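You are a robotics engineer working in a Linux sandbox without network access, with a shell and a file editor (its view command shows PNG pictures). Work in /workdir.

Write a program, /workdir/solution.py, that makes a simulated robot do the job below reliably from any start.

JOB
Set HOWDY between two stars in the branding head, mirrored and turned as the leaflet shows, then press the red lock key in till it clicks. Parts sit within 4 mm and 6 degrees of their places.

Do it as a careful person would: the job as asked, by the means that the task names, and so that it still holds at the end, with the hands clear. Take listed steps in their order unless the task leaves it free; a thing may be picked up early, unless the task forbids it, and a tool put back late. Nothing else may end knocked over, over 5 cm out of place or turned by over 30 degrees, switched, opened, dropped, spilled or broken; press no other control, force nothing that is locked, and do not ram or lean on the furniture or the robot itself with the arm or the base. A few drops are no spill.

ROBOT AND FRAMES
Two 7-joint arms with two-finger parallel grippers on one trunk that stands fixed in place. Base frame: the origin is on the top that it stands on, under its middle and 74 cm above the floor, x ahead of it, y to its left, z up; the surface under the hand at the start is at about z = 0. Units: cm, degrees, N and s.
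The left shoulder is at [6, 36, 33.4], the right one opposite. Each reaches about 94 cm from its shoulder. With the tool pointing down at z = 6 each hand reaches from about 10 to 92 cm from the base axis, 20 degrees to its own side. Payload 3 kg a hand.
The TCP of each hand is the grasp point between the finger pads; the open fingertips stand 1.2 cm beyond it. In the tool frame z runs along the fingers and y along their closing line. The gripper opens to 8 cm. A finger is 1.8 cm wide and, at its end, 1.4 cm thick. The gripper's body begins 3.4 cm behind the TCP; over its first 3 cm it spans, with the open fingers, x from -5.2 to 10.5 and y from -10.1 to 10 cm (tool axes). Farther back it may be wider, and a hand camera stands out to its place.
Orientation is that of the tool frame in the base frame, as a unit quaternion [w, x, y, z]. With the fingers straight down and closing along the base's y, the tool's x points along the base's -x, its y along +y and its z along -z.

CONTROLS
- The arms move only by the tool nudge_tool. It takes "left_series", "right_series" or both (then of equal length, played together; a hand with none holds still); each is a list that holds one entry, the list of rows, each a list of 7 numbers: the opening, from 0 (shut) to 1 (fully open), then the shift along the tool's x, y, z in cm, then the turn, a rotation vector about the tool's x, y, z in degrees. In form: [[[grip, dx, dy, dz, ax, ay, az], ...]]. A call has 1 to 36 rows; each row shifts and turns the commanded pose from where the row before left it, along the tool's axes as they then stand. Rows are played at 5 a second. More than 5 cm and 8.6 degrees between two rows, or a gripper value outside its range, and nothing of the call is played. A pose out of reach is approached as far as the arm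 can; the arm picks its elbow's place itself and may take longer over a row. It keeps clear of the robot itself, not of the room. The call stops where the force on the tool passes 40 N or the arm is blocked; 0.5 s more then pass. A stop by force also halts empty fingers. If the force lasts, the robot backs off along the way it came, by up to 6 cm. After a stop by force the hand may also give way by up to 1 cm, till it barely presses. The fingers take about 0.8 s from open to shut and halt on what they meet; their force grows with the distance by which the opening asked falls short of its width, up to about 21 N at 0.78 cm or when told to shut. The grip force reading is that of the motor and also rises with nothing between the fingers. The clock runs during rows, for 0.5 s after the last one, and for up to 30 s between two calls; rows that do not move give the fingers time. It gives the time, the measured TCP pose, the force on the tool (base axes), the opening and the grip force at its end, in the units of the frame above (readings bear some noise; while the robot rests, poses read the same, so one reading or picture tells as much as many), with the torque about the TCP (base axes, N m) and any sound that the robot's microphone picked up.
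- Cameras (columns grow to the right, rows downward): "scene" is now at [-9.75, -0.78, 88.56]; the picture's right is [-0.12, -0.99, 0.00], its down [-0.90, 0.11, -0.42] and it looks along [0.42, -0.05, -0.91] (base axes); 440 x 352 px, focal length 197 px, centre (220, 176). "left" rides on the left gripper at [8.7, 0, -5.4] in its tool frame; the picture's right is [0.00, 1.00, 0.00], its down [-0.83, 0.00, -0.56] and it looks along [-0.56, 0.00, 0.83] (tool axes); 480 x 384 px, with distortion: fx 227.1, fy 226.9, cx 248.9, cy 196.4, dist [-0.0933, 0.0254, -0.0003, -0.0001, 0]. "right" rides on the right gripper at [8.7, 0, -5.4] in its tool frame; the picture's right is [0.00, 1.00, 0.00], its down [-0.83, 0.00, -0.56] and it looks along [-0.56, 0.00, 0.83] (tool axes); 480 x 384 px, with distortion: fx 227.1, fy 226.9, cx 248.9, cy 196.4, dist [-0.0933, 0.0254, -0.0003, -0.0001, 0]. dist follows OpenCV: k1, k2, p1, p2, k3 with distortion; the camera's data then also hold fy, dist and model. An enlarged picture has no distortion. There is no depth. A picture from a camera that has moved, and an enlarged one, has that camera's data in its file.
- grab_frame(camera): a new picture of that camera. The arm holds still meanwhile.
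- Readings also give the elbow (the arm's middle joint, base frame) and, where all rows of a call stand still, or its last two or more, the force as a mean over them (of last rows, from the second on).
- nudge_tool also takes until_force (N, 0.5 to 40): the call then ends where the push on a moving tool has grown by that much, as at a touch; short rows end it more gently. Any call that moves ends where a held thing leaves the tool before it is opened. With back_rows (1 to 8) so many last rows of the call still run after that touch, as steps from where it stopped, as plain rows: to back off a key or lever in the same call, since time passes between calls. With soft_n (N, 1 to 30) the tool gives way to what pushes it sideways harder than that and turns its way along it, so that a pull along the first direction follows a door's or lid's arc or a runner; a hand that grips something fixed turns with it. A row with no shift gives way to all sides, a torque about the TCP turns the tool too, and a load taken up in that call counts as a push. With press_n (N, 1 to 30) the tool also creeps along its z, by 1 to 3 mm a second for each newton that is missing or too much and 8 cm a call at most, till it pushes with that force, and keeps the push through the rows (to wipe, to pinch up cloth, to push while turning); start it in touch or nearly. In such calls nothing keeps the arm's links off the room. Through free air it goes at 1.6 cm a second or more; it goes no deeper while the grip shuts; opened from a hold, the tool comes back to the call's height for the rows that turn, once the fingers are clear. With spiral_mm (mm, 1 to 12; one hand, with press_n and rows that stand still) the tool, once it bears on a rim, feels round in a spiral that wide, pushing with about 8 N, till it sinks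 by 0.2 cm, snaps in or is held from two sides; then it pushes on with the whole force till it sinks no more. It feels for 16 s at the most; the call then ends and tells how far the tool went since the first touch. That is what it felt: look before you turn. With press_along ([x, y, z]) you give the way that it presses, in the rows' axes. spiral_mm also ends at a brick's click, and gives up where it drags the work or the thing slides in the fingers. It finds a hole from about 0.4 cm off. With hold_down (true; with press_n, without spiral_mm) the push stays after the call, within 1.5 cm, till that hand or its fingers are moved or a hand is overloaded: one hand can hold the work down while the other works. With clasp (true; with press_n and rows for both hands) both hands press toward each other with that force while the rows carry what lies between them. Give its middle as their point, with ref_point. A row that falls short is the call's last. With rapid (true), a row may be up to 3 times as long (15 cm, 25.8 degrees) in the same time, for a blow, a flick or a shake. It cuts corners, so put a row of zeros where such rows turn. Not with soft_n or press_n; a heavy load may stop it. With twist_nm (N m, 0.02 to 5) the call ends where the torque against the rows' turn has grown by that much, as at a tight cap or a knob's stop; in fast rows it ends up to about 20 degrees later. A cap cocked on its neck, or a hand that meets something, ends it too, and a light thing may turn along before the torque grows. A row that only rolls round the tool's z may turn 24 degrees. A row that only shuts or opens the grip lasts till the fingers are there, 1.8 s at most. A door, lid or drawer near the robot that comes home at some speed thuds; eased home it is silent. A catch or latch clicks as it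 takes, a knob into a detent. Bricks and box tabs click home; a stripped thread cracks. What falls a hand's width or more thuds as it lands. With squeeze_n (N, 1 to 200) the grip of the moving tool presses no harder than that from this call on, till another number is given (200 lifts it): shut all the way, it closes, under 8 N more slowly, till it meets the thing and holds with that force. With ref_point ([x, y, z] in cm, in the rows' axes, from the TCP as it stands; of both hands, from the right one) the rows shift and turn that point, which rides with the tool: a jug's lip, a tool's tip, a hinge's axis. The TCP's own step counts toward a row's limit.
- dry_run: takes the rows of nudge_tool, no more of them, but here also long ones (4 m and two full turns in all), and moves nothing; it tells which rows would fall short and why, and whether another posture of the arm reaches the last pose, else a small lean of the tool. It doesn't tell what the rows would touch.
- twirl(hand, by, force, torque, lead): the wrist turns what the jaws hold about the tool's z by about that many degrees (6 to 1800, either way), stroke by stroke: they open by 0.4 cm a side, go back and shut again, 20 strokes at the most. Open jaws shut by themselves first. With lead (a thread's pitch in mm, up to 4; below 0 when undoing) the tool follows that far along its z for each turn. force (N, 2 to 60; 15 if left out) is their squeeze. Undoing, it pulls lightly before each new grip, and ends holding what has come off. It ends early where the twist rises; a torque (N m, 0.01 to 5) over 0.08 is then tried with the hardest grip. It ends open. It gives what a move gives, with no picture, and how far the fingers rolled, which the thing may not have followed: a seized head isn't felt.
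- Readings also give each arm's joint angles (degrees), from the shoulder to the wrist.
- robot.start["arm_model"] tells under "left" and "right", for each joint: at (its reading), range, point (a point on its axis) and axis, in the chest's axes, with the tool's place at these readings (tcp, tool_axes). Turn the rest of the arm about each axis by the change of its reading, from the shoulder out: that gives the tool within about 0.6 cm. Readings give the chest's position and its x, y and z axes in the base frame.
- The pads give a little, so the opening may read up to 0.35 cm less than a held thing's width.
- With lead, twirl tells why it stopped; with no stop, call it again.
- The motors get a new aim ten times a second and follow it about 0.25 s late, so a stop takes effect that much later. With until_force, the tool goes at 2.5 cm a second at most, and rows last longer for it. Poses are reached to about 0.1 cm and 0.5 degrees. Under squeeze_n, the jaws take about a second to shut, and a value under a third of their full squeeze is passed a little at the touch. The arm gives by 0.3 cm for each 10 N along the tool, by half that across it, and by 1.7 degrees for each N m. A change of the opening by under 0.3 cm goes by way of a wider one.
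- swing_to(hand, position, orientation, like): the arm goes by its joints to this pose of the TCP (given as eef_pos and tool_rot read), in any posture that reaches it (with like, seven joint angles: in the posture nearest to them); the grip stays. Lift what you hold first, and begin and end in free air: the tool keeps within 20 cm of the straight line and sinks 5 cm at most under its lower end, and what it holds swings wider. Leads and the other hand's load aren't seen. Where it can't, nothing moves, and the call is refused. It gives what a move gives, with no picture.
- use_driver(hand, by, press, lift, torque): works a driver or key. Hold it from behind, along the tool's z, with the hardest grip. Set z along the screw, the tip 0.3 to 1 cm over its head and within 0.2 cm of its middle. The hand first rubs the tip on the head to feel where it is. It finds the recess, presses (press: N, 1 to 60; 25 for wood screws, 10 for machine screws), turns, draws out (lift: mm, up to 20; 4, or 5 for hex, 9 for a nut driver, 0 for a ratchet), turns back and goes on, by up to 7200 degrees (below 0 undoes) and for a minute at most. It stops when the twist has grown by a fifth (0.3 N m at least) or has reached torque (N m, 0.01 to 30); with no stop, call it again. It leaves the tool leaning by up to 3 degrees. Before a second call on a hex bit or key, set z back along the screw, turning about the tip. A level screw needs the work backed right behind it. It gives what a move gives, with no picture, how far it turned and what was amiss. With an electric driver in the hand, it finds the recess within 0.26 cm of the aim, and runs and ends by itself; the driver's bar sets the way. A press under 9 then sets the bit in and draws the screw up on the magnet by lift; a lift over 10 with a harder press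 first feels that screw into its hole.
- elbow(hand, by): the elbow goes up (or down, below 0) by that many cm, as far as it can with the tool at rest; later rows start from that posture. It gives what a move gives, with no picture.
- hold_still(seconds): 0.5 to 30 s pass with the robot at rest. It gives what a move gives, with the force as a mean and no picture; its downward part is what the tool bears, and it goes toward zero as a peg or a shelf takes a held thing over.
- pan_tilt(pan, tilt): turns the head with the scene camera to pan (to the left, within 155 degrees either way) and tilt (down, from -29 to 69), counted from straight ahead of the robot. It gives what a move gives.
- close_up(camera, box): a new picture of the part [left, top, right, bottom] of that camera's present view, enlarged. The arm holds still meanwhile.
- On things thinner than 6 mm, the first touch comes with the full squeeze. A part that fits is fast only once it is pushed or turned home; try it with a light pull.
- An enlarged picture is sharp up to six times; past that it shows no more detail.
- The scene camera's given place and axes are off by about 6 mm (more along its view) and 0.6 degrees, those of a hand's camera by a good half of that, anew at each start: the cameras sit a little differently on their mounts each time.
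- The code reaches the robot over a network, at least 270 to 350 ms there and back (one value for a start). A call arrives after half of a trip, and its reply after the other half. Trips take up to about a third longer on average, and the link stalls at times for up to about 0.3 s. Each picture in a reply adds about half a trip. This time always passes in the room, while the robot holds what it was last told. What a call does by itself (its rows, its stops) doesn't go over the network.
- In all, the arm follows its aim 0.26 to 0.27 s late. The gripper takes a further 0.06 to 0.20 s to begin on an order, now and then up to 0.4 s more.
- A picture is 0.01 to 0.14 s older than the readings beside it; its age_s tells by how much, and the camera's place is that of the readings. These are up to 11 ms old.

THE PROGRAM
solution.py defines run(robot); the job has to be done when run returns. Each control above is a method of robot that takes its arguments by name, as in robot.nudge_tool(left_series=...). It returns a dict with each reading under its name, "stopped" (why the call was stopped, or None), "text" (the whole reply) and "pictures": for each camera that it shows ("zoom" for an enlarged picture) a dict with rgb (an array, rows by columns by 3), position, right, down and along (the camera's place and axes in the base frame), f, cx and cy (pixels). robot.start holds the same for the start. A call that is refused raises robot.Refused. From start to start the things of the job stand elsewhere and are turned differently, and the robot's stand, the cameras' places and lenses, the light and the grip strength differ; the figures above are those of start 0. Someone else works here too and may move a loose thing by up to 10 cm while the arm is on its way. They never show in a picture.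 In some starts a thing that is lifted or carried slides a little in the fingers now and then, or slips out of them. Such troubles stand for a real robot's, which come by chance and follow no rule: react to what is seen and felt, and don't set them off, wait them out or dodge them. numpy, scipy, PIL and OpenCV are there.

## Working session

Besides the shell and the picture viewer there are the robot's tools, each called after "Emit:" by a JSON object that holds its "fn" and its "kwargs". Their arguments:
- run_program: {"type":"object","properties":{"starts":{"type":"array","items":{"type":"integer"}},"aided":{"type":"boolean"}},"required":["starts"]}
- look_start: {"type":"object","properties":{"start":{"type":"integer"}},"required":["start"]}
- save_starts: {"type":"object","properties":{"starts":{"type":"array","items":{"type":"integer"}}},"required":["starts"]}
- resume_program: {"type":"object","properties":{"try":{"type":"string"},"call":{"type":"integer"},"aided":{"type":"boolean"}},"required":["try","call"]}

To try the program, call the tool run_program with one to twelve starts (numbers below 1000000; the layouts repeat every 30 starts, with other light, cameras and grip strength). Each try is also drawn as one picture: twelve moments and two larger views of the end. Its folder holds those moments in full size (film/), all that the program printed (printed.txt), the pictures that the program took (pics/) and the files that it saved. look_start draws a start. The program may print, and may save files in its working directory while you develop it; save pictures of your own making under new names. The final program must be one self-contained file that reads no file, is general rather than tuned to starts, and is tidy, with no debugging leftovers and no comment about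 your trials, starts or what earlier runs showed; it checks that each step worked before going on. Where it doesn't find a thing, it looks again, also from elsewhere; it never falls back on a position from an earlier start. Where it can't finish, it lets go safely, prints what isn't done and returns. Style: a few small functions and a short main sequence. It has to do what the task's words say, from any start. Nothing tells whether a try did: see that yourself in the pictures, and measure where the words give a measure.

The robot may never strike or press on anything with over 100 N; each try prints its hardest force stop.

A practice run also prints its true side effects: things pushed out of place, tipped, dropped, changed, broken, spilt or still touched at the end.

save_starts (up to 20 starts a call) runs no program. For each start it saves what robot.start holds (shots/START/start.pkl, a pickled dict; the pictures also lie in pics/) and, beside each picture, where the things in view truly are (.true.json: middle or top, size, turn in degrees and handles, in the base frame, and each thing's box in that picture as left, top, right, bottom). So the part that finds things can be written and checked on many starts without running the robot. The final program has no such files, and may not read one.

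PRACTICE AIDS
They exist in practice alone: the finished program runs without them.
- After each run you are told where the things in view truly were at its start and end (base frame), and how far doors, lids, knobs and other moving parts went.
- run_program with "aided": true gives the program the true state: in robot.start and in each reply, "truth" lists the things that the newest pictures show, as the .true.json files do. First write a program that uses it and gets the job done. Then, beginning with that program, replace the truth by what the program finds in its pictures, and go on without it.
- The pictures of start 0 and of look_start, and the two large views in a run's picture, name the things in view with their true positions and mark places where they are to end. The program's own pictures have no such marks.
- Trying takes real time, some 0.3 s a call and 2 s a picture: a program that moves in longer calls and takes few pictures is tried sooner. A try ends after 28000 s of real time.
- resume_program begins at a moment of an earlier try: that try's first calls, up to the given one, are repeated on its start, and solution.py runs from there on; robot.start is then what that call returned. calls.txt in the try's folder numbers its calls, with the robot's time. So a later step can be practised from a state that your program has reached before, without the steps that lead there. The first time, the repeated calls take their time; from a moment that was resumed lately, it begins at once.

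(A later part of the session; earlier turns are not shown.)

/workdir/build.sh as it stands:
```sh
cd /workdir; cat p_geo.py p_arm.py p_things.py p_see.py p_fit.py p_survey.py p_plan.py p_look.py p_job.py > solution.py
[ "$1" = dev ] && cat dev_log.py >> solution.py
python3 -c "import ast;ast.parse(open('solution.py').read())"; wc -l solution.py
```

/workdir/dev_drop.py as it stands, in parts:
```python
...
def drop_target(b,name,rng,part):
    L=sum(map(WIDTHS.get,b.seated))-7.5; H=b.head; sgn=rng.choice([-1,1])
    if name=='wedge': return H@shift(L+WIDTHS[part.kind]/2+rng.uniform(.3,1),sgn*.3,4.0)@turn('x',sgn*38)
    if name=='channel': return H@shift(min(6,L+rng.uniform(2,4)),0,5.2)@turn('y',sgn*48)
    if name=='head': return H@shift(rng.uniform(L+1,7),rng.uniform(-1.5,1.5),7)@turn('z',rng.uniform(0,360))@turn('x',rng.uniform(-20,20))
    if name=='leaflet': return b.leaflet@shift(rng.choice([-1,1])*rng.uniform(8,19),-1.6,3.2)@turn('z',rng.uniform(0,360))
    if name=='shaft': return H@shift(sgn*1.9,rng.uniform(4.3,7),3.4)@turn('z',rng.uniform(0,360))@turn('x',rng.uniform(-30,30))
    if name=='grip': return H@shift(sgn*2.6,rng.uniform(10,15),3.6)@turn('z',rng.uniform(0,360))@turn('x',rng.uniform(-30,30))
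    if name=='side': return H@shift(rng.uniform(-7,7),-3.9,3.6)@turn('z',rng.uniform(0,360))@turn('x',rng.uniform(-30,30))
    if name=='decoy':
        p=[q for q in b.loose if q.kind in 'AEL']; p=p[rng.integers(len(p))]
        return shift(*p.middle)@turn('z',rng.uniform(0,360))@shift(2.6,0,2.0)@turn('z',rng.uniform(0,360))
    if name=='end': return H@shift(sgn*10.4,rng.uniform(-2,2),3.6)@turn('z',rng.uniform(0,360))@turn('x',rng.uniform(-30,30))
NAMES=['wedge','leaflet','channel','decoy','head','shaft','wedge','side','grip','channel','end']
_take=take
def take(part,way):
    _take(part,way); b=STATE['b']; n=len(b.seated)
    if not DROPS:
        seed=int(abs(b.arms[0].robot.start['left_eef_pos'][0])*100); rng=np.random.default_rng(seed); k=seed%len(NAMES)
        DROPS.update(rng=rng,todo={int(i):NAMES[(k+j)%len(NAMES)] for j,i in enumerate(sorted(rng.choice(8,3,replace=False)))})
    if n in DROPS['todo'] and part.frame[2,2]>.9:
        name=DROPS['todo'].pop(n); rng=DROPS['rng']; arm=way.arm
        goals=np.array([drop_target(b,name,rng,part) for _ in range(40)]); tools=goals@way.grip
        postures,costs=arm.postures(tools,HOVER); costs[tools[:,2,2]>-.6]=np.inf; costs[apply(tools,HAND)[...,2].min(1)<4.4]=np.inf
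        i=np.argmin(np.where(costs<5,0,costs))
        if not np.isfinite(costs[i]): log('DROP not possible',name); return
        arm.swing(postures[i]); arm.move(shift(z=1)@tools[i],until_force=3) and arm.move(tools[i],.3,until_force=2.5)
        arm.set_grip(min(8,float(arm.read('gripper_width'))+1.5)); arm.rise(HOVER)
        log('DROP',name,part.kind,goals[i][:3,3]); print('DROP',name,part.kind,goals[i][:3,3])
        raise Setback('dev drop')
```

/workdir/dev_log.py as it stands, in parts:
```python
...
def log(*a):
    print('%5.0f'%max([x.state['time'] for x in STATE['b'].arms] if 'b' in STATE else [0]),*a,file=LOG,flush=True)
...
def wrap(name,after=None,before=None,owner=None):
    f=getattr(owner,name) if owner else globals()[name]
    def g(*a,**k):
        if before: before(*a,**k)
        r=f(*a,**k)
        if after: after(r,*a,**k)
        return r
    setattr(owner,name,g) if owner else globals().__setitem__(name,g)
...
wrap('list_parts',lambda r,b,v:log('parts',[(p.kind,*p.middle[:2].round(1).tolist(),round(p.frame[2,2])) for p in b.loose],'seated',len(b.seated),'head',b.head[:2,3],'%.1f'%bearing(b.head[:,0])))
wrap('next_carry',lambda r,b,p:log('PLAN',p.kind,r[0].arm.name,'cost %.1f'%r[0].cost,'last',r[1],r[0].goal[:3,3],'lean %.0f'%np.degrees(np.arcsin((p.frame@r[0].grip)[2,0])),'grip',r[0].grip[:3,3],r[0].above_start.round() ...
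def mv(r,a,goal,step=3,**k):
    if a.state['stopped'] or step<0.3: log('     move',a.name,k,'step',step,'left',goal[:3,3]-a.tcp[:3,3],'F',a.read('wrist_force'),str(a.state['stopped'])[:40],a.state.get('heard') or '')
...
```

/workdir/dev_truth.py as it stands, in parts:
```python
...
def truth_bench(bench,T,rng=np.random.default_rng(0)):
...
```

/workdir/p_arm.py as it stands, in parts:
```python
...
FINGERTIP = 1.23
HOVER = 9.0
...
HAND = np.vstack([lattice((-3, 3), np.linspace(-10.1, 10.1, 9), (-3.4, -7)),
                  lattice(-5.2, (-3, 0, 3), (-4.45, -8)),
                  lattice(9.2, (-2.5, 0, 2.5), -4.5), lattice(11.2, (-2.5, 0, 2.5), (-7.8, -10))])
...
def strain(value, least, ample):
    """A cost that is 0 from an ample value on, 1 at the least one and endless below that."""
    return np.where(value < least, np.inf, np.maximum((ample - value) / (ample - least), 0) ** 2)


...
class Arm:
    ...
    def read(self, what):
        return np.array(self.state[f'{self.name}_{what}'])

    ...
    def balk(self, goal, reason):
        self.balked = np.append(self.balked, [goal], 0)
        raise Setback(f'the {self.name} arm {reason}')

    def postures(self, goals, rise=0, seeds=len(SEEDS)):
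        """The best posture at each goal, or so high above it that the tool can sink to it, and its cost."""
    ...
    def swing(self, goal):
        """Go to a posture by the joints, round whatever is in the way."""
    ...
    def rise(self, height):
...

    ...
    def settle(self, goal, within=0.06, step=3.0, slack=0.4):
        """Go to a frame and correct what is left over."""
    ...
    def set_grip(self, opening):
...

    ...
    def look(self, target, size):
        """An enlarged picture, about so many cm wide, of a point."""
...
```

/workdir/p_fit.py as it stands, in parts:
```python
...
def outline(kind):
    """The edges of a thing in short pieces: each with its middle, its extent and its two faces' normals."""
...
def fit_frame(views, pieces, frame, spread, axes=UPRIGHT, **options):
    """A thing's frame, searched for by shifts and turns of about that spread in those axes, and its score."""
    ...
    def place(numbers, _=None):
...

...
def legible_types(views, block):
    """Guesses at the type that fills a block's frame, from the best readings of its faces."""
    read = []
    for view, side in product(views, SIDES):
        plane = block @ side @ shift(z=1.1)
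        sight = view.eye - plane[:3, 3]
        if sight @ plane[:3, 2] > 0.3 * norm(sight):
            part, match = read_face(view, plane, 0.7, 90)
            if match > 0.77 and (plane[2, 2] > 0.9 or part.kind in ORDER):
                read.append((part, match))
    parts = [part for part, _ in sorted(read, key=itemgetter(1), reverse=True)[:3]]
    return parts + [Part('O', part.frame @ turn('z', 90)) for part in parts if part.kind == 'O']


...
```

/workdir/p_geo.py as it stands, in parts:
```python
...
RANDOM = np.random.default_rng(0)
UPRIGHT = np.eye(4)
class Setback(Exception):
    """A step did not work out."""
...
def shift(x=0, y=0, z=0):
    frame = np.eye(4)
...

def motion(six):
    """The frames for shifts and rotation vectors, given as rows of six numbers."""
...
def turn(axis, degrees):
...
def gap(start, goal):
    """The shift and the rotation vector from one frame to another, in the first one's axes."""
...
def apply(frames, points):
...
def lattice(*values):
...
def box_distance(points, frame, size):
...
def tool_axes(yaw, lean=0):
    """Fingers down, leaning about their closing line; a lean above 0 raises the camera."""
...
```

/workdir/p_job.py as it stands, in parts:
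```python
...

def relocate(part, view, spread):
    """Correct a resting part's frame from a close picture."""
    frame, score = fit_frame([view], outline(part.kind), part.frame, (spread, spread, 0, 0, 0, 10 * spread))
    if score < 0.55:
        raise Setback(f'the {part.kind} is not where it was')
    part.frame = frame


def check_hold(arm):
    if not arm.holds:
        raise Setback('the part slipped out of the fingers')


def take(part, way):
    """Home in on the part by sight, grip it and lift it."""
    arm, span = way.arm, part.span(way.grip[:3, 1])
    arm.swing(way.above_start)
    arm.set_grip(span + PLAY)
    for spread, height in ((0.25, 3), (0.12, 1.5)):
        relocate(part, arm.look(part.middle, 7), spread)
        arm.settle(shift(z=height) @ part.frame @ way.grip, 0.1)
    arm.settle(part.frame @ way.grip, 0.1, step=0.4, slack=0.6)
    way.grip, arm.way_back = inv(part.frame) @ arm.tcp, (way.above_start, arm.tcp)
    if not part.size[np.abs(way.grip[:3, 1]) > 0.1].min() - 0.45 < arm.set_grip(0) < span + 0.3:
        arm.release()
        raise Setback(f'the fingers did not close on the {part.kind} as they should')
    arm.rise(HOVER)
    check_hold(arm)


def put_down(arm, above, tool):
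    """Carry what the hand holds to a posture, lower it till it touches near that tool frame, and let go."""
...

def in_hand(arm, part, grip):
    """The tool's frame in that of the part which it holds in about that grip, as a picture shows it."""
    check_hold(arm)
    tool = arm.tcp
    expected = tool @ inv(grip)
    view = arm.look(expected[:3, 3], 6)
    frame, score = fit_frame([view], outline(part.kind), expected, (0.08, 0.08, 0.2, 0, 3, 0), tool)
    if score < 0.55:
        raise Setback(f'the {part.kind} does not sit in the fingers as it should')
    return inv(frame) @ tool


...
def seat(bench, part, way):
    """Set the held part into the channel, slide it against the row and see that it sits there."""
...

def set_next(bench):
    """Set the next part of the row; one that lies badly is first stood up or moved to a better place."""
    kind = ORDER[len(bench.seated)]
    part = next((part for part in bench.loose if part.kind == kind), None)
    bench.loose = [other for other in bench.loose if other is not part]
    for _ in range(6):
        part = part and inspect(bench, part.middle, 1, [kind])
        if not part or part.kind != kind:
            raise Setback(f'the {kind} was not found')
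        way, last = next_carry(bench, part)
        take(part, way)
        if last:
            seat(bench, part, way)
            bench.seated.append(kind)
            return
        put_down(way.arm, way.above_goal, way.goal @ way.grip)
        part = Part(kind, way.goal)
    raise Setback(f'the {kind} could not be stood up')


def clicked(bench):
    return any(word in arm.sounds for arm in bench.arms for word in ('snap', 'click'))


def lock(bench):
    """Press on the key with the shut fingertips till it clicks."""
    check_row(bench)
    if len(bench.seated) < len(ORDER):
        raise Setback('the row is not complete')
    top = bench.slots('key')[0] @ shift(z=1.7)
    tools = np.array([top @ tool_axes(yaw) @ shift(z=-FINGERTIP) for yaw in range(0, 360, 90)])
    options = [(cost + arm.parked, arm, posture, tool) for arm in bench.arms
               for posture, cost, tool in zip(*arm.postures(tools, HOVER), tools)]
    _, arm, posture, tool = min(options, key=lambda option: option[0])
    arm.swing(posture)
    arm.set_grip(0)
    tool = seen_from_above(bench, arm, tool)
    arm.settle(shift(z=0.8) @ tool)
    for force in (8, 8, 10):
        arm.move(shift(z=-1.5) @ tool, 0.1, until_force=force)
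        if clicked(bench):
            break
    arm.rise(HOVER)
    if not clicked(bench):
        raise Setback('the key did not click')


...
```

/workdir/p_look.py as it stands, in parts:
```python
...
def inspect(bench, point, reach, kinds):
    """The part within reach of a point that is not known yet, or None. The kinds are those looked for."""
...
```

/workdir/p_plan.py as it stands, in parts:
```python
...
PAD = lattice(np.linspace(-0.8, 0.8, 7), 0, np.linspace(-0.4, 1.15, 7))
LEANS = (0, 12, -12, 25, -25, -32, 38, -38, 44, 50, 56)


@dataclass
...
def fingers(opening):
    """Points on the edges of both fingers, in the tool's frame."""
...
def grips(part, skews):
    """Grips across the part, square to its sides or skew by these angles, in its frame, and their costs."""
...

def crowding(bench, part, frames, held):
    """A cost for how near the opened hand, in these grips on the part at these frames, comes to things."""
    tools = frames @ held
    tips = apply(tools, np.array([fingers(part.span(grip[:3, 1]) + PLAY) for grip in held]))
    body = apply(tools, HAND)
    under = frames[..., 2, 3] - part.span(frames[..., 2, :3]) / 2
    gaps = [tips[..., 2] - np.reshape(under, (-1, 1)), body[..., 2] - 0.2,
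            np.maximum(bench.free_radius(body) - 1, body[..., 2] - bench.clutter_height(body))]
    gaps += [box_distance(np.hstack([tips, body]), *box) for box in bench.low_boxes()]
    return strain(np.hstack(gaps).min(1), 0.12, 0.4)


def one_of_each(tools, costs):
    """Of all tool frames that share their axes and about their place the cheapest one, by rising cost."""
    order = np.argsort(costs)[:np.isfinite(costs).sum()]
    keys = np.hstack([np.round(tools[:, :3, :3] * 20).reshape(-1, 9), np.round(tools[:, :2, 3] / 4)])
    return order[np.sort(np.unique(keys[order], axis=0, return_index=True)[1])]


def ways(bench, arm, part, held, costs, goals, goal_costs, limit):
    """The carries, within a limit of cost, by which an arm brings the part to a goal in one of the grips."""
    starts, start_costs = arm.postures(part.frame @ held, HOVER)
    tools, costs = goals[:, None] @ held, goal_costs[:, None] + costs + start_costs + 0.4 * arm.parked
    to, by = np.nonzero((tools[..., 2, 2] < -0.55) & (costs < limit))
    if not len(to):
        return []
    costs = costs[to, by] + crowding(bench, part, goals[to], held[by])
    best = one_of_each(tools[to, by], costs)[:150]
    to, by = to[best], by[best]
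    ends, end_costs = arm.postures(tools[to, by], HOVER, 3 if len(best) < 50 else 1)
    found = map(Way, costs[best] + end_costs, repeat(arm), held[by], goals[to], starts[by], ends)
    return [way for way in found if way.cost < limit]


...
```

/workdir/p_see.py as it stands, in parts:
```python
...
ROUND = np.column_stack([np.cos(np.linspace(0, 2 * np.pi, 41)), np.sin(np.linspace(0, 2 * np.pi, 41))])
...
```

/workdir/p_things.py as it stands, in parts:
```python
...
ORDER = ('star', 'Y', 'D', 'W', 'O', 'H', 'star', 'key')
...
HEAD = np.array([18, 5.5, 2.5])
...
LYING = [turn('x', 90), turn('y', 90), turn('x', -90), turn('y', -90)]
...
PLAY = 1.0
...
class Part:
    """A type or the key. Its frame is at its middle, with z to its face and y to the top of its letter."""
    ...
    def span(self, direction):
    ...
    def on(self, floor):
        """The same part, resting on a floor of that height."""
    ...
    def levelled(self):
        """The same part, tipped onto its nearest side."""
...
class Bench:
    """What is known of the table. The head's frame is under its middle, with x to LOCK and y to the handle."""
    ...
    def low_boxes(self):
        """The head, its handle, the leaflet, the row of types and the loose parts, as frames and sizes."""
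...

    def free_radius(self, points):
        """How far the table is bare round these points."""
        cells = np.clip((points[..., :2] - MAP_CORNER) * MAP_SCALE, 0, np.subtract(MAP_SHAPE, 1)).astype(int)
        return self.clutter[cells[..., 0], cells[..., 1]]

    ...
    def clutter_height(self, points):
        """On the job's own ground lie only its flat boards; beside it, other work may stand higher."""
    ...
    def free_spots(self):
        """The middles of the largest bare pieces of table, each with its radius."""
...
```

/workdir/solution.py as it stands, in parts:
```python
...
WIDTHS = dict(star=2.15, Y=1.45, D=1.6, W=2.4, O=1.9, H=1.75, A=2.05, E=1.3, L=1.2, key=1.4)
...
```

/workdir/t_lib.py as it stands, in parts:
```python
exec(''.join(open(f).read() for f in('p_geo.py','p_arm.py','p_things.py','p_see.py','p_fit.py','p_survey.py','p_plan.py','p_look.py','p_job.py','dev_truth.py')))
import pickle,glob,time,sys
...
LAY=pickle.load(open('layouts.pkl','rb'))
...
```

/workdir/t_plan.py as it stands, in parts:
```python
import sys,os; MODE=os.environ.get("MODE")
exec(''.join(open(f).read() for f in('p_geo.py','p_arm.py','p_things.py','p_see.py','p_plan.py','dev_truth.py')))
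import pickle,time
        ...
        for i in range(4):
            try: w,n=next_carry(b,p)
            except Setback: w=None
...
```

```bash
cd /workdir && python3 - <<'EOF'
def sub(f,a,b):
    s=open(f).read(); assert s.count(a)==1,(f,a,s.count(a)); open(f,'w').write(s.replace(a,b))
def cut(f,a,b,new):
    s=open(f).read(); i=s.index(a); j=s.index(b,i) if b else len(s); open(f,'w').write(s[:i]+new+s[j:])
sub('p_fit.py','''    return parts + [Part('O', part.frame @ turn('z', 90)) for part in parts if part.kind == 'O']
''','''    rings = [part.frame for part in parts if part.kind in 'DO'][:2]
    return parts + [Part('O', ring @ turn('z', angle)) for ring in rings for angle in (0, 90)]
''')
sub('p_things.py','''    def free_radius(self''','''    def is_on_head(self, part):
        return np.all(np.abs(gap(self.head, part.frame)[0][:2]) < HEAD[:2] / 2)

    def free_radius(self''')
cut('p_plan.py','def crowding(','def one_of_each(','''def crowding(bench, tools, openings, floors):
    """A cost for how near the hand, at these frames and opened so wide, comes to things and to these floors."""
    tips, body = apply(tools, np.array([fingers(opening) for opening in openings])), apply(tools, HAND)
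    gaps = [tips[..., 2] - np.reshape(floors, (-1, 1)), body[..., 2] - 0.2,
            np.maximum(bench.free_radius(body) - 1, body[..., 2] - bench.clutter_height(body))]
    gaps += [box_distance(np.hstack([tips, body]), *box) for box in bench.low_boxes()]
    return strain(np.hstack(gaps).min(1), 0.12, 0.4)


def grip_crowding(bench, part, frames, held):
    """The crowding of the opened hand in these grips on the part at these frames."""
    floors = frames[..., 2, 3] - part.span(frames[..., 2, :3]) / 2
    return crowding(bench, frames @ held, part.span(held[:, :3, 1]) + PLAY, floors)


''')
cut('p_plan.py','def ways(',None,'''def ways(bench, part, held, costs, goals, goal_costs, limit):
    """The carries within a limit of cost that bring the part to a goal in one of the grips; the cheapest first."""
    costs, found = costs + grip_crowding(bench, part, part.frame, held), []
    held, costs = held[costs < limit], costs[costs < limit]
    tools = goals[:, None] @ held
    for arm in bench.arms:
        starts, start_costs = arm.postures(part.frame @ held, HOVER)
        totals = goal_costs[:, None] + costs + start_costs + 0.4 * arm.parked
        to, by = np.nonzero((tools[..., 2, 2] < -0.55) & (totals < limit))
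        if len(to):
            totals = totals[to, by] + grip_crowding(bench, part, goals[to], held[by])
            best = one_of_each(tools[to, by], totals)[:150]
            to, by = to[best], by[best]
            ends, end_costs = arm.postures(tools[to, by], HOVER, 3 if len(best) < 50 else 1)
            found += map(Way, totals[best] + end_costs, repeat(arm), held[by], goals[to], starts[by], ends)
    return sorted((way for way in found if way.cost < limit), key=lambda way: way.cost)


def ways_to_slot(bench, part, limit):
    """The carries to the part's slot, with the fingers across the channel and about upright."""
    held, costs = grips(part, [0])
    costs[(np.abs(held[:, 1, 1]) < 0.9) | (held[:, 2, 2] > -0.88)] = np.inf
    slots = bench.slots(part.kind)
    return ways(bench, part, held, costs, slots, np.zeros(len(slots)), limit)


def ways_to_table(bench, part, attitudes, limit):
    """The carries that leave the part on the bare table in one of the attitudes. It may tip the last bit."""
    goals, costs, tip = [], [], 4 if part.kind == 'key' else 8
    for (x, y, radius), attitude, yaw in product(bench.free_spots(), attitudes, range(0, 360, 45)):
        tipped = attitude @ motion([0, 0, 0, *tip * np.cross(part.frame[2, :3], attitude[2, :3])])
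        goals.append(Part(part.kind, shift(x, y) @ turn('z', yaw) @ tipped).on(0).frame)
        costs.append(3 * strain(radius, 0, 12))
    only_moved = abs(part.frame[2, 2] - attitudes[0][2, 2]) < 0.5
    held = grips(part, (0, 20, -20, 40, -40) if only_moved else [0])
    return ways(bench, part, *held, np.reshape(goals, (-1, 4, 4)), np.array(costs), limit + 1.5)


def plan(bench, part, carries, limit):
    """The first of so many carries that end in the part's slot and keep within a limit of cost, or None."""
    if carries == 1:
        return next(iter(ways_to_slot(bench, part, limit)), None)
    tried = set()
    for way in ways_to_table(bench, part, [UPRIGHT] if carries == 2 else LYING, limit):
        if len(tried) < 10 and way.goal.tobytes() not in tried:
            tried.add(way.goal.tobytes())
            if plan(bench, Part(part.kind, way.goal).levelled().on(0), carries - 1, limit):
                return way
    return None


def next_carry(bench, part, due):
    """The part's next carry, or None, and whether it ends in the slot. Easy carries go before few carries."""
    up = part.frame[2, 2]
    if not due:
        return next(iter(ways_to_table(bench, part, [UPRIGHT] if up > 0.5 else LYING, LIMITS[-1])), None), False
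    for limit, carries in product(LIMITS, (1, 2) if up > 0.999 else (2, 3) if up > -0.9 else [3]):
        if way := plan(bench, part, carries, limit):
            return way, carries == 1
    return None, False


def easiest(bench, tools, costs, purpose):
    """Of these tool frames the one that is easiest to sink to, with the arm and its posture above it."""
    options = [(cost + extra + arm.parked, tool, arm, posture) for arm in bench.arms
               for posture, cost, extra, tool in zip(*arm.postures(tools, HOVER), costs, tools)]
    cost, *best = min(options, key=itemgetter(0))
    if not np.isfinite(cost):
        raise Setback(f'no arm can reach {purpose}')
    return best


def touches(bench, part):
    """Frames for the shut fingertips on a part's top, and their costs."""
    top, choices = shift(z=part.height / 2) @ shift(*part.middle), lattice((0, -0.5, 0.5), (0, -0.5, 0.5), LEANS[:5])
    tools = np.array([top @ shift(x, y) @ tool_axes(yaw, lean) @ shift(0.9 * np.sign(lean), 0, -FINGERTIP)
                      for yaw in range(0, 360, 30) for x, y, lean in choices])
    costs = np.tile(norm(choices / (0.7, 0.7, 25), axis=1), 12)
    return tools, costs + crowding(bench, tools, np.zeros(len(tools)), 0)


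def way_out(bench, part):
    """A short level shift that takes a part away from what stands round it. Chance decides among equals."""
    moves = 3 * np.c_[ROUND[:-1], np.zeros(len(ROUND) - 1)]
    paths = part.middle + np.linspace(0, 1, 5)[:, None, None] * moves
    gaps = np.array([box_distance(paths, *box) for box in bench.low_boxes()])
    blocked = (gaps < np.minimum(gaps[:, :1], 1.7) - 0.1).any((0, 1))
    return moves[np.argmax(gaps[:, -1].min(0) - 10 * blocked + RANDOM.normal(0, 0.3, len(moves)))]
''')
sub('p_plan.py','44, 50, 56)\n','44, 50, 56)\nLIMITS = (3.5, 5, 8, 13)\n')
cut('p_job.py','def relocate(','def check_hold(','''def relocate(arm, part, grip, spread):
    """Correct a resting part's frame from a close picture by the hand that is about to grip it."""
    view = arm.look(part.middle, 7)
    frame, score = fit_frame([view], outline(part.kind), part.frame, (spread, spread, 0, 0, 0, 10 * spread))
    if score < 0.55:
        arm.balk(part.frame @ grip, f'does not see the {part.kind} where it was')
    part.frame = frame


''')
sub('p_job.py','relocate(part, arm.look(part.middle, 7), spread)','relocate(arm, part, way.grip, spread)')
sub('p_job.py','''def in_hand(''','''def pull_clear(bench, part):
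    """Draw a part that the fingers cannot get round into the open, with the shut fingertips on its top."""
    tool, arm, posture = easiest(bench, *touches(bench, part), f'the {part.kind}')
    move = shift(*way_out(bench, part))
    arm.swing(posture)
    arm.set_grip(0)
    arm.settle(shift(z=0.8) @ tool, 0.1)
    arm.move(shift(z=-0.6) @ tool, 0.2, until_force=2.5)
    arm.move(move @ arm.tcp, 0.15, press_n=5)
    arm.rise(HOVER)
    return Part(part.kind, move @ part.frame)


def in_hand(''')
cut('p_job.py','def set_next(','def clicked(','''def next_part(bench):
    """The part to handle now, and whether its slot is ready for it. What lies loose on the head goes first."""
    kind = ORDER[len(bench.seated)]
    strays = [part for part in bench.loose if part.kind in ORDER and bench.is_on_head(part)]
    strays.sort(key=lambda part: -part.middle @ bench.head[:3, 0])
    parts = strays + [part for part in bench.loose if part.kind == kind]
    if not parts:
        raise Setback(f'the {kind} was not found')
    bench.loose.remove(parts[0])
    return parts[0], parts[0].kind == kind and len(strays) < 2


def set_next(bench):
    """Set the next part of the row; one that lies badly is first stood up or moved to a better place."""
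    part, due = next_part(bench)
    kind = part.kind
    for _ in range(6):
        part = inspect(bench, part.middle, 1.4, [kind])
        if not part or part.kind != kind:
            raise Setback(f'the {kind} is not where it was')
        way, last = next_carry(bench, part, due)
        if not way:
            part = pull_clear(bench, part)
            continue
        take(part, way)
        if last:
            seat(bench, part, way)
            bench.seated.append(kind)
            return
        put_down(way.arm, way.above_goal, way.goal @ way.grip)
        part = Part(kind, way.goal)
        if not due:
            bench.loose.append(part)
            return
    raise Setback(f'the {kind} could not be stood up')


''')
cut('p_job.py','    options = [(cost + arm.parked, arm, posture, tool)','    arm.swing(posture)\n    arm.set_grip(0)\n    tool = seen','''    tool, arm, posture = easiest(bench, tools, np.zeros(len(tools)), 'the key')
''')
sub('dev_log.py',"lambda r,b,p:log('PLAN'","lambda r,b,p,due:r[0] and log('PLAN'")
sub('dev_log.py',"def mv(r","wrap('way_out',lambda r,b,p:log('PULL',p.kind,p.middle,r))\ndef mv(r")
sub('t_plan.py',"try: w,n=next_carry(b,p)","try: w,n=next_carry(b,p,True)")
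EOF
cat > t_x.py <<'EOF'
exec(open('t_lib.py').read())
for L,kind,xyz,yaw in((2,'D',(31.9,-11.9,1.0),-167),(7,'O',(37.9,-16.2,1.0),-172),(18,'H',(36.2,-.7,1.0),-7),(3,'W',(35.7,12,1.0),90),(12,'D',(54.4,15,1.0),20),(12,'Y',(54.4,15,1.0),0)):
    r=NS(start=pickle.load(open('shots/%d/start.pkl'%L,'rb'))); b=Bench(r); truth_bench(b,LAY[L])
    p=Part(kind,shift(*xyz)@turn('z',yaw)@turn('x',90)); t0=time.time()
    w,last=next_carry(b,p,True); print(L,'direct',w and w.cost,'%.0fs'%(time.time()-t0))
    t,a,q=easiest(b,*touches(b,p),'x'); m=way_out(b,p); print('  ',a.name,t[:3,3]-p.middle,t[:3,2],q,m,'%.0fs'%(time.time()-t0))
    w,last=next_carry(b,Part(kind,shift(*m)@p.frame),True); print('   after',w and w.cost)
EOF
OMP_NUM_THREADS=1 python3 t_x.py; OMP_NUM_THREADS=1 timeout 300 python3 t_plan.py 0 4 28
```

```text
2 direct None 3s
   left [-0.54  0.31  2.39] [-0.18  0.1  -0.98] [ 56.8   21.37   3.76 121.4    6.31  47.82  25.76] [-2.43  1.76  0.  ] 8s
   after 3.383750629112596
7 direct None 4s
   left [0.   0.   2.23] [ 0. -0. -1.] [ 58.58  27.42  -0.01 113.73   0.02  38.85  28.55] [ 1.76 -2.43  0.  ] 9s
   after 3.4664323683695737
18 direct None 5s
   left [0.   0.   2.23] [ 0.  0. -1.] [ 50.6    9.92  -0.03 142.37  -0.    27.72  50.57] [2.85 0.93 0.  ] 9s
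   after 2.7700106159539972
3 direct None 4s
   right [0.   0.   2.23] [ 0.  0. -1.] [ 58.27  21.17  -0.02 124.34   0.01  34.5   58.24] [ 2.43 -1.76  0.  ] 9s
   after 0.4136301675055809
12 direct 3.190239255022412 7s
   right [-0.2  0.   2.5] [ 0.42  0.   -0.91] [ 63.86  37.47 -17.23 103.87 -21.15  25.48  69.49] [-2.85 -0.93  0.  ] 9s
   after 1.6924588835859453
12 direct 3.027471993154871 4s
   right [-0.2  0.   2.5] [ 0.42  0.   -0.91] [ 63.86  37.47 -17.23 103.87 -21.15  25.48  69.49] [-2.96  0.47  0.  ] 6s
   after 1.838196431757686
0 4s star:r3.4 Y:l2.0 vD:r1.2 W:l0.9 O:r1.0 H:r1.6/12 star:l1.4 key:l1.4 
4 8s star*:l3.9/50 vvl1.1 vY:l2.6 vD:r2.1/12 W*:r2.3/-32 r2.2/12 O:l1.0 vH:l1.3 star:l2.3/-12 vkey:l1.7 v
28 30s star*:r2.4/-32 vr2.6/25 vY:l1.5/-12 vr1.4 D:r1.5 vW:l1.2 vO:l1.1 H:r1.1 star*:~l9.2/-25 vvvl3.5/-32! vvr2.3 vvkey:r1.0 
```

```bash
cd /workdir && python3 - <<'EOF'
s=open('dev_drop.py').read()
s=s.replace("H@shift(L+WIDTHS[part.kind]/2+rng.uniform(.3,1),sgn*.3,4.0)@turn('x',sgn*38)","H@shift(L+1+rng.uniform(.3,1),sgn*.35,4.9)@turn('x',sgn*rng.uniform(30,42))@turn('z',rng.choice([90,-90]))")
s=s.replace("-1.6,3.2)@turn('z',rng.uniform(0,360))","-0.9,3.2)@turn('x',rng.uniform(5,35))@turn('z',rng.uniform(0,360))")
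s=s.replace("apply(tools,HAND)[...,2].min(1)<4.4","apply(tools,HAND)[...,2].min(1)<4.1")
s=s.replace("NAMES=['wedge','leaflet','channel','decoy','head','shaft','wedge','side','grip','channel','end']","ATTEMPTS=11\nNAMES=['wedge','leaflet','shaft','head','wedge','grip','channel','leaflet','shaft','end','side','wedge','decoy']")
s=s.replace("for _ in range(40)","for _ in range(90)")
s=s.replace("seed=int(abs(b.arms[0].robot.start['left_eef_pos'][0])*100)","seed=int(abs(b.arms[0].robot.start['left_eef_pos'][0])*100+abs(b.arms[0].robot.start['right_eef_pos'][1])*100)")
open('dev_drop.py','w').write(s)
EOF
sh build.sh dev && cat dev_drop.py >> solution.py && python3 -c "import ast;ast.parse(open('solution.py').read())"; cp p_*.py bak1/
```

```text
1434 solution.py
```

Emit:
{"fn": "run_program", "kwargs": {"starts": [0,2,5,7,11,18,19,20,29,3,6,27], "aided": true}}

```text
start 0: the program ran to its end; ended at 1458 s after 680 calls; force stops 0; side effects: none; picture: runs/029_start0/film.png
truly, at the start (base frame, cm): branding head middle [39.6, -2.0, 1.4], turned -90.0 degrees; star type middle [21.0, 1.4, 1.2], turned -24.0 degrees; letter y type middle [48.1, -14.7, 1.2], turned 34.0 degrees; letter w type middle [37.5, -20.9, 2.0], turned -34.0 degrees; letter o type middle [46.4, -20.3, 1.2], turned 174.0 degrees; star type middle [18.9, 20.8, 1.2], turned -105.0 degrees; howdy hat brand leaflet middle [64.4, 3.4, 13.3], turned -90.0 degrees; type board middle [31.4, -25.6, 0.4], turned -95.0 degrees; type board middle [32.8, 19.7, 0.4], turned -102.0 degrees
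truly, at the end (base frame, cm): branding head middle [39.6, -2.0, 1.4], turned -90.0 degrees; letter y type middle [32.0, 2.6, 2.8], turned -90.0 degrees; letter d type middle [32.0, 1.1, 2.8], turned -90.0 degrees; letter w type middle [32.0, -0.9, 2.8], turned -90.0 degrees; letter o type middle [32.0, -3.0, 2.8], turned 90.0 degrees; letter h type middle [32.0, -4.9, 2.8], turned -90.0 degrees; star type middle [32.0, -6.8, 2.8], turned -90.0 degrees; lock key middle [32.0, -8.8, 3.3], turned 90.0 degrees; bead board middle [34.0, 94.0, 0.8], turned -90.0 degrees
DROP grip D [43.46 -4.68  3.6 ]
Looking again, since dev drop
DROP channel W [32.02 -3.26  5.2 ]
Looking again, since dev drop
DROP leaflet star [54.35 16.57  3.2 ]
Looking again, since dev drop
Done: the row is set and the key has clicked.
real 1812 s, sim 1458 s

start 2: the program ran to its end; ended at 1049 s after 504 calls; force stops 0; side effects: none; picture: runs/029_start2/film.png
truly, at the start (base frame, cm): branding head middle [33.8, -8.6, 1.4], turned 2.0 degrees; star type middle [17.4, -3.4, 1.2], turned 174.0 degrees; letter y type middle [32.7, -40.9, 1.2], turned -175.0 degrees; letter o type middle [46.0, -36.7, 1.2], turned -156.0 degrees; letter h type middle [42.9, 5.4, 1.2], turned -134.0 degrees; lock key middle [31.7, -30.5, 2.5], turned 78.0 degrees; howdy hat brand leaflet middle [59.9, 2.4, 13.3], turned -83.0 degrees; type board middle [34.0, -29.5, 0.4], turned -90.0 degrees; letter e type middle [40.5, 13.8, 2.0], turned -93.0 degrees
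truly, at the end (base frame, cm): branding head middle [33.8, -8.6, 1.4], turned 2.0 degrees; letter w type middle [33.0, -16.3, 2.8], turned 2.0 degrees; letter o type middle [35.2, -16.1, 2.8], turned 2.0 degrees; letter h type middle [37.0, -16.1, 2.8], turned 2.0 degrees; star type middle [38.9, -16.0, 2.8], turned 2.0 degrees; lock key middle [40.9, -15.9, 3.3], turned -178.0 degrees; bead board middle [34.0, 89.0, 0.8], turned -90.0 degrees
DROP shaft O [ 35.92 -11.67   3.4 ]
Looking again, since dev drop
Done: the row is set and the key has clicked.
real 1247 s, sim 1049 s

start 5: the program ran to its end; ended at 6017 s after 2372 calls; force stops 0; side effects: none; picture: runs/029_start5/film.png
truly, at the start (base frame, cm): branding head middle [25.5, 0.9, 1.4], turned 88.0 degrees; letter d type middle [51.7, -10.1, 1.2], turned 110.0 degrees; letter w type middle [48.0, 6.8, 1.2], turned -80.0 degrees; letter o type middle [42.0, -34.1, 2.0], turned 30.0 degrees; letter h type middle [39.5, -1.3, 1.2], turned -2.0 degrees; lock key middle [41.8, -20.2, 2.5], turned 153.0 degrees; howdy hat brand leaflet middle [64.9, -1.8, 13.3], turned -89.0 degrees; type board middle [45.2, -27.0, 0.4], turned -90.0 degrees; type board middle [34.0, 20.5, 0.4], turned -90.0 degrees
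truly, at the end (base frame, cm): branding head middle [25.5, 0.9, 1.4], turned 88.0 degrees; star type middle [32.8, -5.7, 2.8], turned 89.0 degrees; letter y type middle [32.9, -3.0, 2.3], turned 176.0 degrees; letter d type middle [51.7, -10.1, 1.2], turned 110.0 degrees; letter w type middle [48.0, 6.8, 1.2], turned -80.0 degrees; letter h type middle [39.5, -1.3, 1.2], turned -2.0 degrees; lock key middle [41.8, -20.2, 2.5], turned 153.0 degrees
Looking again, since the left arm does not see the star where it was
DROP grip star [21.82 -1.48  3.6 ]
Looking again, since dev drop
Looking again, since the left arm found no free way
DROP channel Y [32.96 -2.04  5.2 ]
Looking again, since dev drop
Looking again, since the Y was not found
Looking again, since the Y was not found
Looking again, since the star is not where it was
Looking again, since the star is not where it was
Looking again, since the Y was not found
Looking again, since the Y is not where it was
Looking again, since the star is not where it was
Not done: set the Y, set the D, set the W, set the O, set the H, set the star, set the key, press the key home.
real 6136 s, sim 6017 s

start 7: the program ran to its end; ended at 2110 s after 896 calls; force stops 0; side effects: none; picture: runs/029_start7/film.png
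truly, at the start (base frame, cm): branding head middle [40.6, -12.7, 1.4], turned -87.0 degrees; star type middle [18.3, -18.4, 1.2], turned -90.0 degrees; letter y type middle [23.0, -26.8, 1.2], turned -89.0 degrees; letter w type middle [24.7, -32.9, 1.2], turned 147.0 degrees; letter o type middle [33.6, -49.1, 1.2], turned 68.0 degrees; letter h type middle [19.1, -6.3, 1.2], turned 38.0 degrees; lock key middle [39.4, -31.5, 2.5], turned 176.0 degrees; howdy hat brand leaflet middle [64.5, -11.5, 13.3], turned -87.0 degrees; type board middle [40.6, -34.3, 0.4], turned -95.0 degrees; letter e type middle [37.6, 5.3, 2.0], turned -90.0 degrees; type board middle [34.0, 10.5, 0.4], turned -90.0 degrees
truly, at the end (base frame, cm): branding head middle [40.6, -12.7, 1.4], turned -87.0 degrees; star type middle [33.3, -18.0, 2.8], turned -87.0 degrees; letter d type middle [32.9, -10.0, 2.8], turned -87.0 degrees; letter w type middle [33.0, -12.0, 2.8], turned -87.0 degrees; letter o type middle [33.1, -14.2, 2.8], turned 93.0 degrees; letter h type middle [33.2, -16.0, 2.8], turned 93.0 degrees; lock key middle [33.4, -19.9, 3.3], turned 93.0 degrees
Looking again, since the O does not sit in its slot
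DROP shaft H [ 39.16 -10.87   3.4 ]
Looking again, since dev drop
DROP end star [ 33.72 -23.42   3.6 ]
Looking again, since dev drop
DROP side key [28.94 -7.84  3.6 ]
Looking again, since dev drop
Done: the row is set and the key has clicked.
real 2657 s, sim 2110 s

start 11: the program ran to its end; ended at 2352 s after 1029 calls; force stops 0; side effects: none; picture: runs/029_start11/film.png
truly, at the start (base frame, cm): branding head middle [37.4, 2.8, 1.4], turned -91.0 degrees; star type middle [38.1, 15.0, 1.2], turned -42.0 degrees; letter d type middle [17.2, 25.9, 1.2], turned -71.0 degrees; letter w type middle [21.5, -22.4, 1.2], turned -113.0 degrees; letter o type middle [43.5, -28.9, 2.0], turned -12.0 degrees; letter h type middle [48.1, 22.9, 1.2], turned -89.0 degrees; star type middle [20.0, 3.2, 1.2], turned 86.0 degrees; lock key middle [33.5, -22.3, 2.5], turned -80.0 degrees; howdy hat brand leaflet middle [62.5, 4.0, 13.3], turned -93.0 degrees; letter a type middle [37.6, 30.7, 2.0], turned -90.0 degrees; type board middle [34.0, 25.5, 0.4], turned -90.0 degrees; type board middle [37.1, -21.7, 0.4], turned -80.0 degrees
truly, at the end (base frame, cm): branding head middle [37.4, 2.8, 1.4], turned -91.0 degrees; star type middle [29.7, -1.9, 2.8], turned -91.0 degrees; letter d type middle [29.9, 6.1, 2.8], turned -91.0 degrees; letter w type middle [29.9, 4.1, 2.8], turned -91.0 degrees; letter o type middle [29.8, 1.9, 2.8], turned -91.0 degrees; letter h type middle [29.7, 0.1, 2.8], turned 89.0 degrees; star type middle [30.0, 9.4, 2.8], turned -91.0 degrees; lock key middle [29.7, -3.8, 3.3], turned -91.0 degrees
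DROP grip star [44.5  5.1  3.6]
Looking again, since dev drop
DROP channel W [29.86  2.53  5.2 ]
Looking again, since dev drop
Looking again, since the part slipped out of the fingers
DROP leaflet O [51.62 -5.89  3.2 ]
Looking again, since dev drop
Looking again, since the left arm stopped (left hand): the held thing left the tool; the commanded pose is now the measured one
Done: the row is set and the key has clicked.
real 2811 s, sim 2352 s

start 18: the program ran to its end; ended at 3459 s after 1486 calls; force stops 0; side effects: none; picture: runs/029_start18/film.png
truly, at the start (base frame, cm): branding head middle [39.7, -4.5, 1.4], turned -93.0 degrees; letter y type middle [45.8, -33.5, 1.2], turned -79.0 degrees; letter d type middle [49.5, 18.1, 2.0], turned -23.0 degrees; letter w type middle [34.6, -31.1, 2.0], turned 72.0 degrees; letter o type middle [40.5, 9.4, 2.0], turned 151.0 degrees; lock key middle [30.7, -27.3, 2.5], turned -136.0 degrees; howdy hat brand leaflet middle [63.4, -3.5, 13.3], turned -89.0 degrees; letter e type middle [45.5, 11.8, 2.0], turned -98.0 degrees; letter a type middle [47.0, 22.1, 2.0], turned -98.0 degrees; letter l type middle [39.1, 17.9, 2.0], turned -98.0 degrees; type board middle [42.7, 17.4, 0.4], turned -98.0 degrees; type board middle [33.7, -25.4, 0.4], turned -90.0 degrees
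truly, at the end (base frame, cm): branding head middle [39.7, -4.5, 1.4], turned -93.0 degrees; letter y type middle [32.3, 0.5, 2.8], turned -93.0 degrees; letter d type middle [32.2, -1.1, 2.8], turned -93.0 degrees; letter o type middle [32.0, -5.2, 2.8], turned 87.0 degrees; lock key middle [30.5, -27.9, 2.5], turned -150.0 degrees
DROP wedge Y [31.8  -0.26  4.9 ]
Looking again, since dev drop
Looking again, since the left arm stopped (left hand): the held thing left the tool; the commanded pose is now the measured one
Looking again, since the left arm stopped (left hand): the held thing left the tool; the commanded pose is now the measured one
Looking again, since the part slipped out of the fingers
DROP decoy D [38.65 15.33  3.58]
Looking again, since dev drop
Looking again, since the D does not sit in its slot
DROP wedge W [32.44 -3.69  4.9 ]
Looking again, since dev drop
Looking again, since the right arm stopped (right hand): the held thing left the tool; the commanded pose is now the measured one
Looking again, since the part slipped out of the fingers
Looking again, since the part slipped out of the fingers
Looking again, since the part slipped out of the fingers
Not done: set the key, press the key home.
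real 4012 s, sim 3459 s

start 19: the program ran to its end; ended at 2982 s after 1332 calls; force stops 0; side effects: none; picture: runs/029_start19/film.png
truly, at the start (base frame, cm): branding head middle [40.5, 9.9, 1.4], turned -85.0 degrees; howdy hat brand leaflet middle [65.6, 2.7, 13.3], turned -91.0 degrees; type board middle [26.4, 33.3, 0.4], turned -96.0 degrees
truly, at the end (base frame, cm): branding head middle [40.5, 10.0, 1.4], turned -85.0 degrees; letter d type middle [32.7, 12.4, 2.8], turned -85.0 degrees; letter w type middle [32.9, 10.4, 2.8], turned -85.0 degrees; letter o type middle [33.0, 8.2, 2.8], turned -85.0 degrees; letter h type middle [33.2, 6.4, 2.8], turned 95.0 degrees; star type middle [33.4, 4.5, 2.8], turned -85.0 degrees; lock key middle [33.6, 2.6, 3.3], turned 95.0 degrees
Looking again, since the part slipped out of the fingers
DROP wedge O [32.77  7.67  4.9 ]
Looking again, since dev drop
Looking again, since the right arm stopped (right hand): the held thing left the tool; the commanded pose is now the measured one
DROP grip H [46.97 13.13  3.6 ]
Looking again, since dev drop
DROP channel star [33.48  3.35  5.2 ]
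Looking again, since dev drop
Looking again, since the fingers did not close on the star as they should
Looking again, since the fingers did not close on the star as they should
Looking again, since the fingers did not close on the star as they should
Done: the row is set and the key has clicked.
real 3678 s, sim 2982 s

start 20: the program ran to its end; ended at 1623 s after 764 calls; force stops 0; side effects: none; picture: runs/029_start20/film.png
truly, at the start (base frame, cm): branding head middle [40.5, -6.1, 1.4], turned -89.0 degrees; star type middle [36.3, -37.6, 2.0], turned 76.0 degrees; letter y type middle [41.5, -30.7, 2.0], turned 116.0 degrees; letter d type middle [44.7, 7.1, 1.2], turned -116.0 degrees; letter w type middle [24.5, -27.7, 1.2], turned 11.0 degrees; howdy hat brand leaflet middle [63.5, -3.0, 13.3], turned -93.0 degrees; type board middle [37.8, -32.9, 0.4], turned -91.0 degrees
truly, at the end (base frame, cm): branding head middle [40.5, -6.1, 1.4], turned -89.0 degrees; letter y type middle [32.9, -1.6, 2.8], turned -89.0 degrees; letter d type middle [32.9, -3.1, 2.8], turned -89.0 degrees; letter w type middle [32.9, -5.1, 2.8], turned -89.0 degrees; letter o type middle [33.0, -7.2, 2.8], turned -89.0 degrees; letter h type middle [33.0, -9.1, 2.8], turned -89.0 degrees; star type middle [33.0, -11.0, 2.8], turned -89.0 degrees; lock key middle [33.0, -13.0, 3.3], turned 91.0 degrees; bare hat pin middle [35.0, 69.0, 10.0], turned -90.0 degrees; bead board middle [34.0, 89.0, 0.8], turned -90.0 degrees
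DROP channel star [32.77 -2.61  5.2 ]
Looking again, since dev drop
DROP leaflet W [ 51.98 -18.51   3.2 ]
Looking again, since dev drop
DROP shaft H [39.22 -4.19  3.4 ]
Looking again, since dev drop
Done: the row is set and the key has clicked.
real 1889 s, sim 1623 s

start 29: the program ran to its end; ended at 3990 s after 1726 calls; force stops 0; side effects: none; picture: runs/029_start29/film.png
truly, at the start (base frame, cm): branding head middle [40.5, -3.1, 1.4], turned -85.0 degrees; star type middle [25.6, -7.9, 1.2], turned 166.0 degrees; letter d type middle [21.1, 27.1, 2.0], turned 11.0 degrees; letter w type middle [19.0, -24.4, 2.0], turned 96.0 degrees; letter o type middle [39.9, -17.0, 1.2], turned 61.0 degrees; star type middle [38.7, 21.8, 1.2], turned 44.0 degrees; howdy hat brand leaflet middle [64.8, -4.8, 13.3], turned -93.0 degrees; letter a type middle [30.2, 25.9, 2.0], turned -95.0 degrees; type board middle [26.1, 21.1, 0.4], turned -95.0 degrees
truly, at the end (base frame, cm): branding head middle [40.5, -3.1, 1.4], turned -85.0 degrees; star type middle [33.3, -8.6, 2.8], turned -85.0 degrees; letter d type middle [32.7, -0.6, 2.8], turned -85.0 degrees; letter w type middle [32.9, -2.6, 2.8], turned -85.0 degrees; letter o type middle [33.0, -4.8, 2.8], turned -85.0 degrees; letter h type middle [33.2, -6.6, 2.8], turned -85.0 degrees; star type middle [32.5, 2.7, 2.8], turned -85.0 degrees; lock key middle [33.5, -10.5, 3.3], turned 95.0 degrees; bead board middle [34.0, 94.0, 0.8], turned -90.0 degrees
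Looking again, since the part slipped out of the fingers
Looking again, since the part slipped out of the fingers
Looking again, since the D was not found
Looking again, since the D was not found
Looking again, since the left arm stopped (left hand): the held thing left the tool; the commanded pose is now the measured one
Looking again, since the part slipped out of the fingers
DROP leaflet O [55.26  5.15  3.2 ]
Looking again, since dev drop
DROP shaft star [38.15 -1.43  3.4 ]
Looking again, since dev drop
Looking again, since the part slipped out of the fingers
Done: the row is set and the key has clicked.
real 4675 s, sim 3990 s

start 3: the program ran to its end; ended at 1703 s after 799 calls; force stops 0; side effects: none; picture: runs/029_start3/film.png
truly, at the start (base frame, cm): branding head middle [39.0, 15.3, 1.4], turned -89.0 degrees; star type middle [47.9, 32.2, 1.2], turned 133.0 degrees; letter e type middle [37.6, 35.3, 2.0], turned -90.0 degrees; howdy hat brand leaflet middle [62.9, 23.1, 13.3], turned -93.0 degrees; letter a type middle [37.6, 45.7, 2.0], turned -90.0 degrees; letter l type middle [30.4, 40.5, 2.0], turned -90.0 degrees; type board middle [34.0, 40.5, 0.4], turned -90.0 degrees; type board middle [30.8, -8.9, 0.4], turned -106.0 degrees
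truly, at the end (base frame, cm): branding head middle [39.0, 15.3, 1.4], turned -89.0 degrees; star type middle [31.3, 21.6, 2.8], turned -89.0 degrees; letter d type middle [31.3, 18.3, 2.8], turned -89.0 degrees; letter w type middle [31.3, 16.3, 2.8], turned -89.0 degrees; letter o type middle [31.4, 14.2, 2.8], turned -89.0 degrees; letter h type middle [31.4, 12.3, 2.8], turned -89.0 degrees; star type middle [31.4, 10.4, 2.8], turned -89.0 degrees; lock key middle [31.5, 8.5, 3.3], turned -89.0 degrees
Looking again, since the left arm does not see the star where it was
DROP decoy W [36.96 37.57  3.58]
Looking again, since dev drop
Looking again, since the W is not where it was
Looking again, since the W is not where it was
Looking again, since the W is not where it was
Done: the row is set and the key has clicked.
real 2150 s, sim 1703 s

start 6: the program ran to its end; ended at 1084 s after 552 calls; force stops 0; side effects: none; picture: runs/029_start6/film.png
truly, at the start (base frame, cm): branding head middle [39.8, -1.1, 1.4], turned -89.0 degrees; star type middle [44.4, -20.1, 1.2], turned -33.0 degrees; letter w type middle [44.0, -13.3, 1.2], turned -47.0 degrees; howdy hat brand leaflet middle [64.3, -1.6, 13.3], turned -89.0 degrees; letter a type middle [41.7, 29.0, 2.0], turned -104.0 degrees; type board middle [37.0, 24.9, 0.4], turned -104.0 degrees; type board middle [32.2, -21.0, 0.4], turned -89.0 degrees
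truly, at the end (base frame, cm): branding head middle [39.8, -1.1, 1.4], turned -89.0 degrees; star type middle [32.1, 5.2, 2.8], turned -89.0 degrees; letter d type middle [32.1, 1.9, 2.8], turned -89.0 degrees; letter w type middle [32.2, -0.1, 2.8], turned -89.0 degrees; letter o type middle [32.2, -2.3, 2.8], turned -89.0 degrees; letter h type middle [32.3, -4.1, 2.8], turned 91.0 degrees; star type middle [32.3, -6.1, 2.8], turned -89.0 degrees; lock key middle [32.3, -8.0, 3.3], turned 91.0 degrees; bead board middle [34.0, 94.0, 0.8], turned -90.0 degrees
DROP decoy star [39.59 30.33  3.58]
Looking again, since dev drop
DROP leaflet H [53.47 16.1   3.2 ]
Looking again, since dev drop
Done: the row is set and the key has clicked.
real 1217 s, sim 1084 s

start 27: the program ran to its end; ended at 5021 s after 2015 calls; force stops 0; side effects: none; picture: runs/029_start27/film.png
truly, at the start (base frame, cm): branding head middle [39.6, 9.9, 1.4], turned -95.0 degrees; letter d type middle [45.1, 28.7, 1.2], turned 141.0 degrees; letter o type middle [51.4, -29.0, 1.2], turned 141.0 degrees; howdy hat brand leaflet middle [63.7, 15.6, 13.3], turned -86.0 degrees; type board middle [27.9, 33.5, 0.4], turned -95.0 degrees; type board middle [29.2, -11.5, 0.4], turned -99.0 degrees
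truly, at the end (base frame, cm): branding head middle [39.6, 9.9, 1.4], turned -95.0 degrees; letter d type middle [32.3, 13.6, 2.8], turned -95.0 degrees; letter w type middle [30.2, 21.3, 1.0], turned 175.0 degrees
Looking again, since the part slipped out of the fingers
Looking again, since the part slipped out of the fingers
Looking again, since the part slipped out of the fingers
Looking again, since the part slipped out of the fingers
Looking again, since the part slipped out of the fingers
Looking again, since the part slipped out of the fingers
DROP decoy W [31.66 25.7   3.58]
Looking again, since dev drop
Looking again, since the W was not found
Looking again, since the W was not found
Looking again, since the W was not found
Looking again, since the part slipped out of the fingers
Not done: set the W, set the O, set the H, set the star, set the key, press the key home.
real 5378 s, sim 5021 s
```

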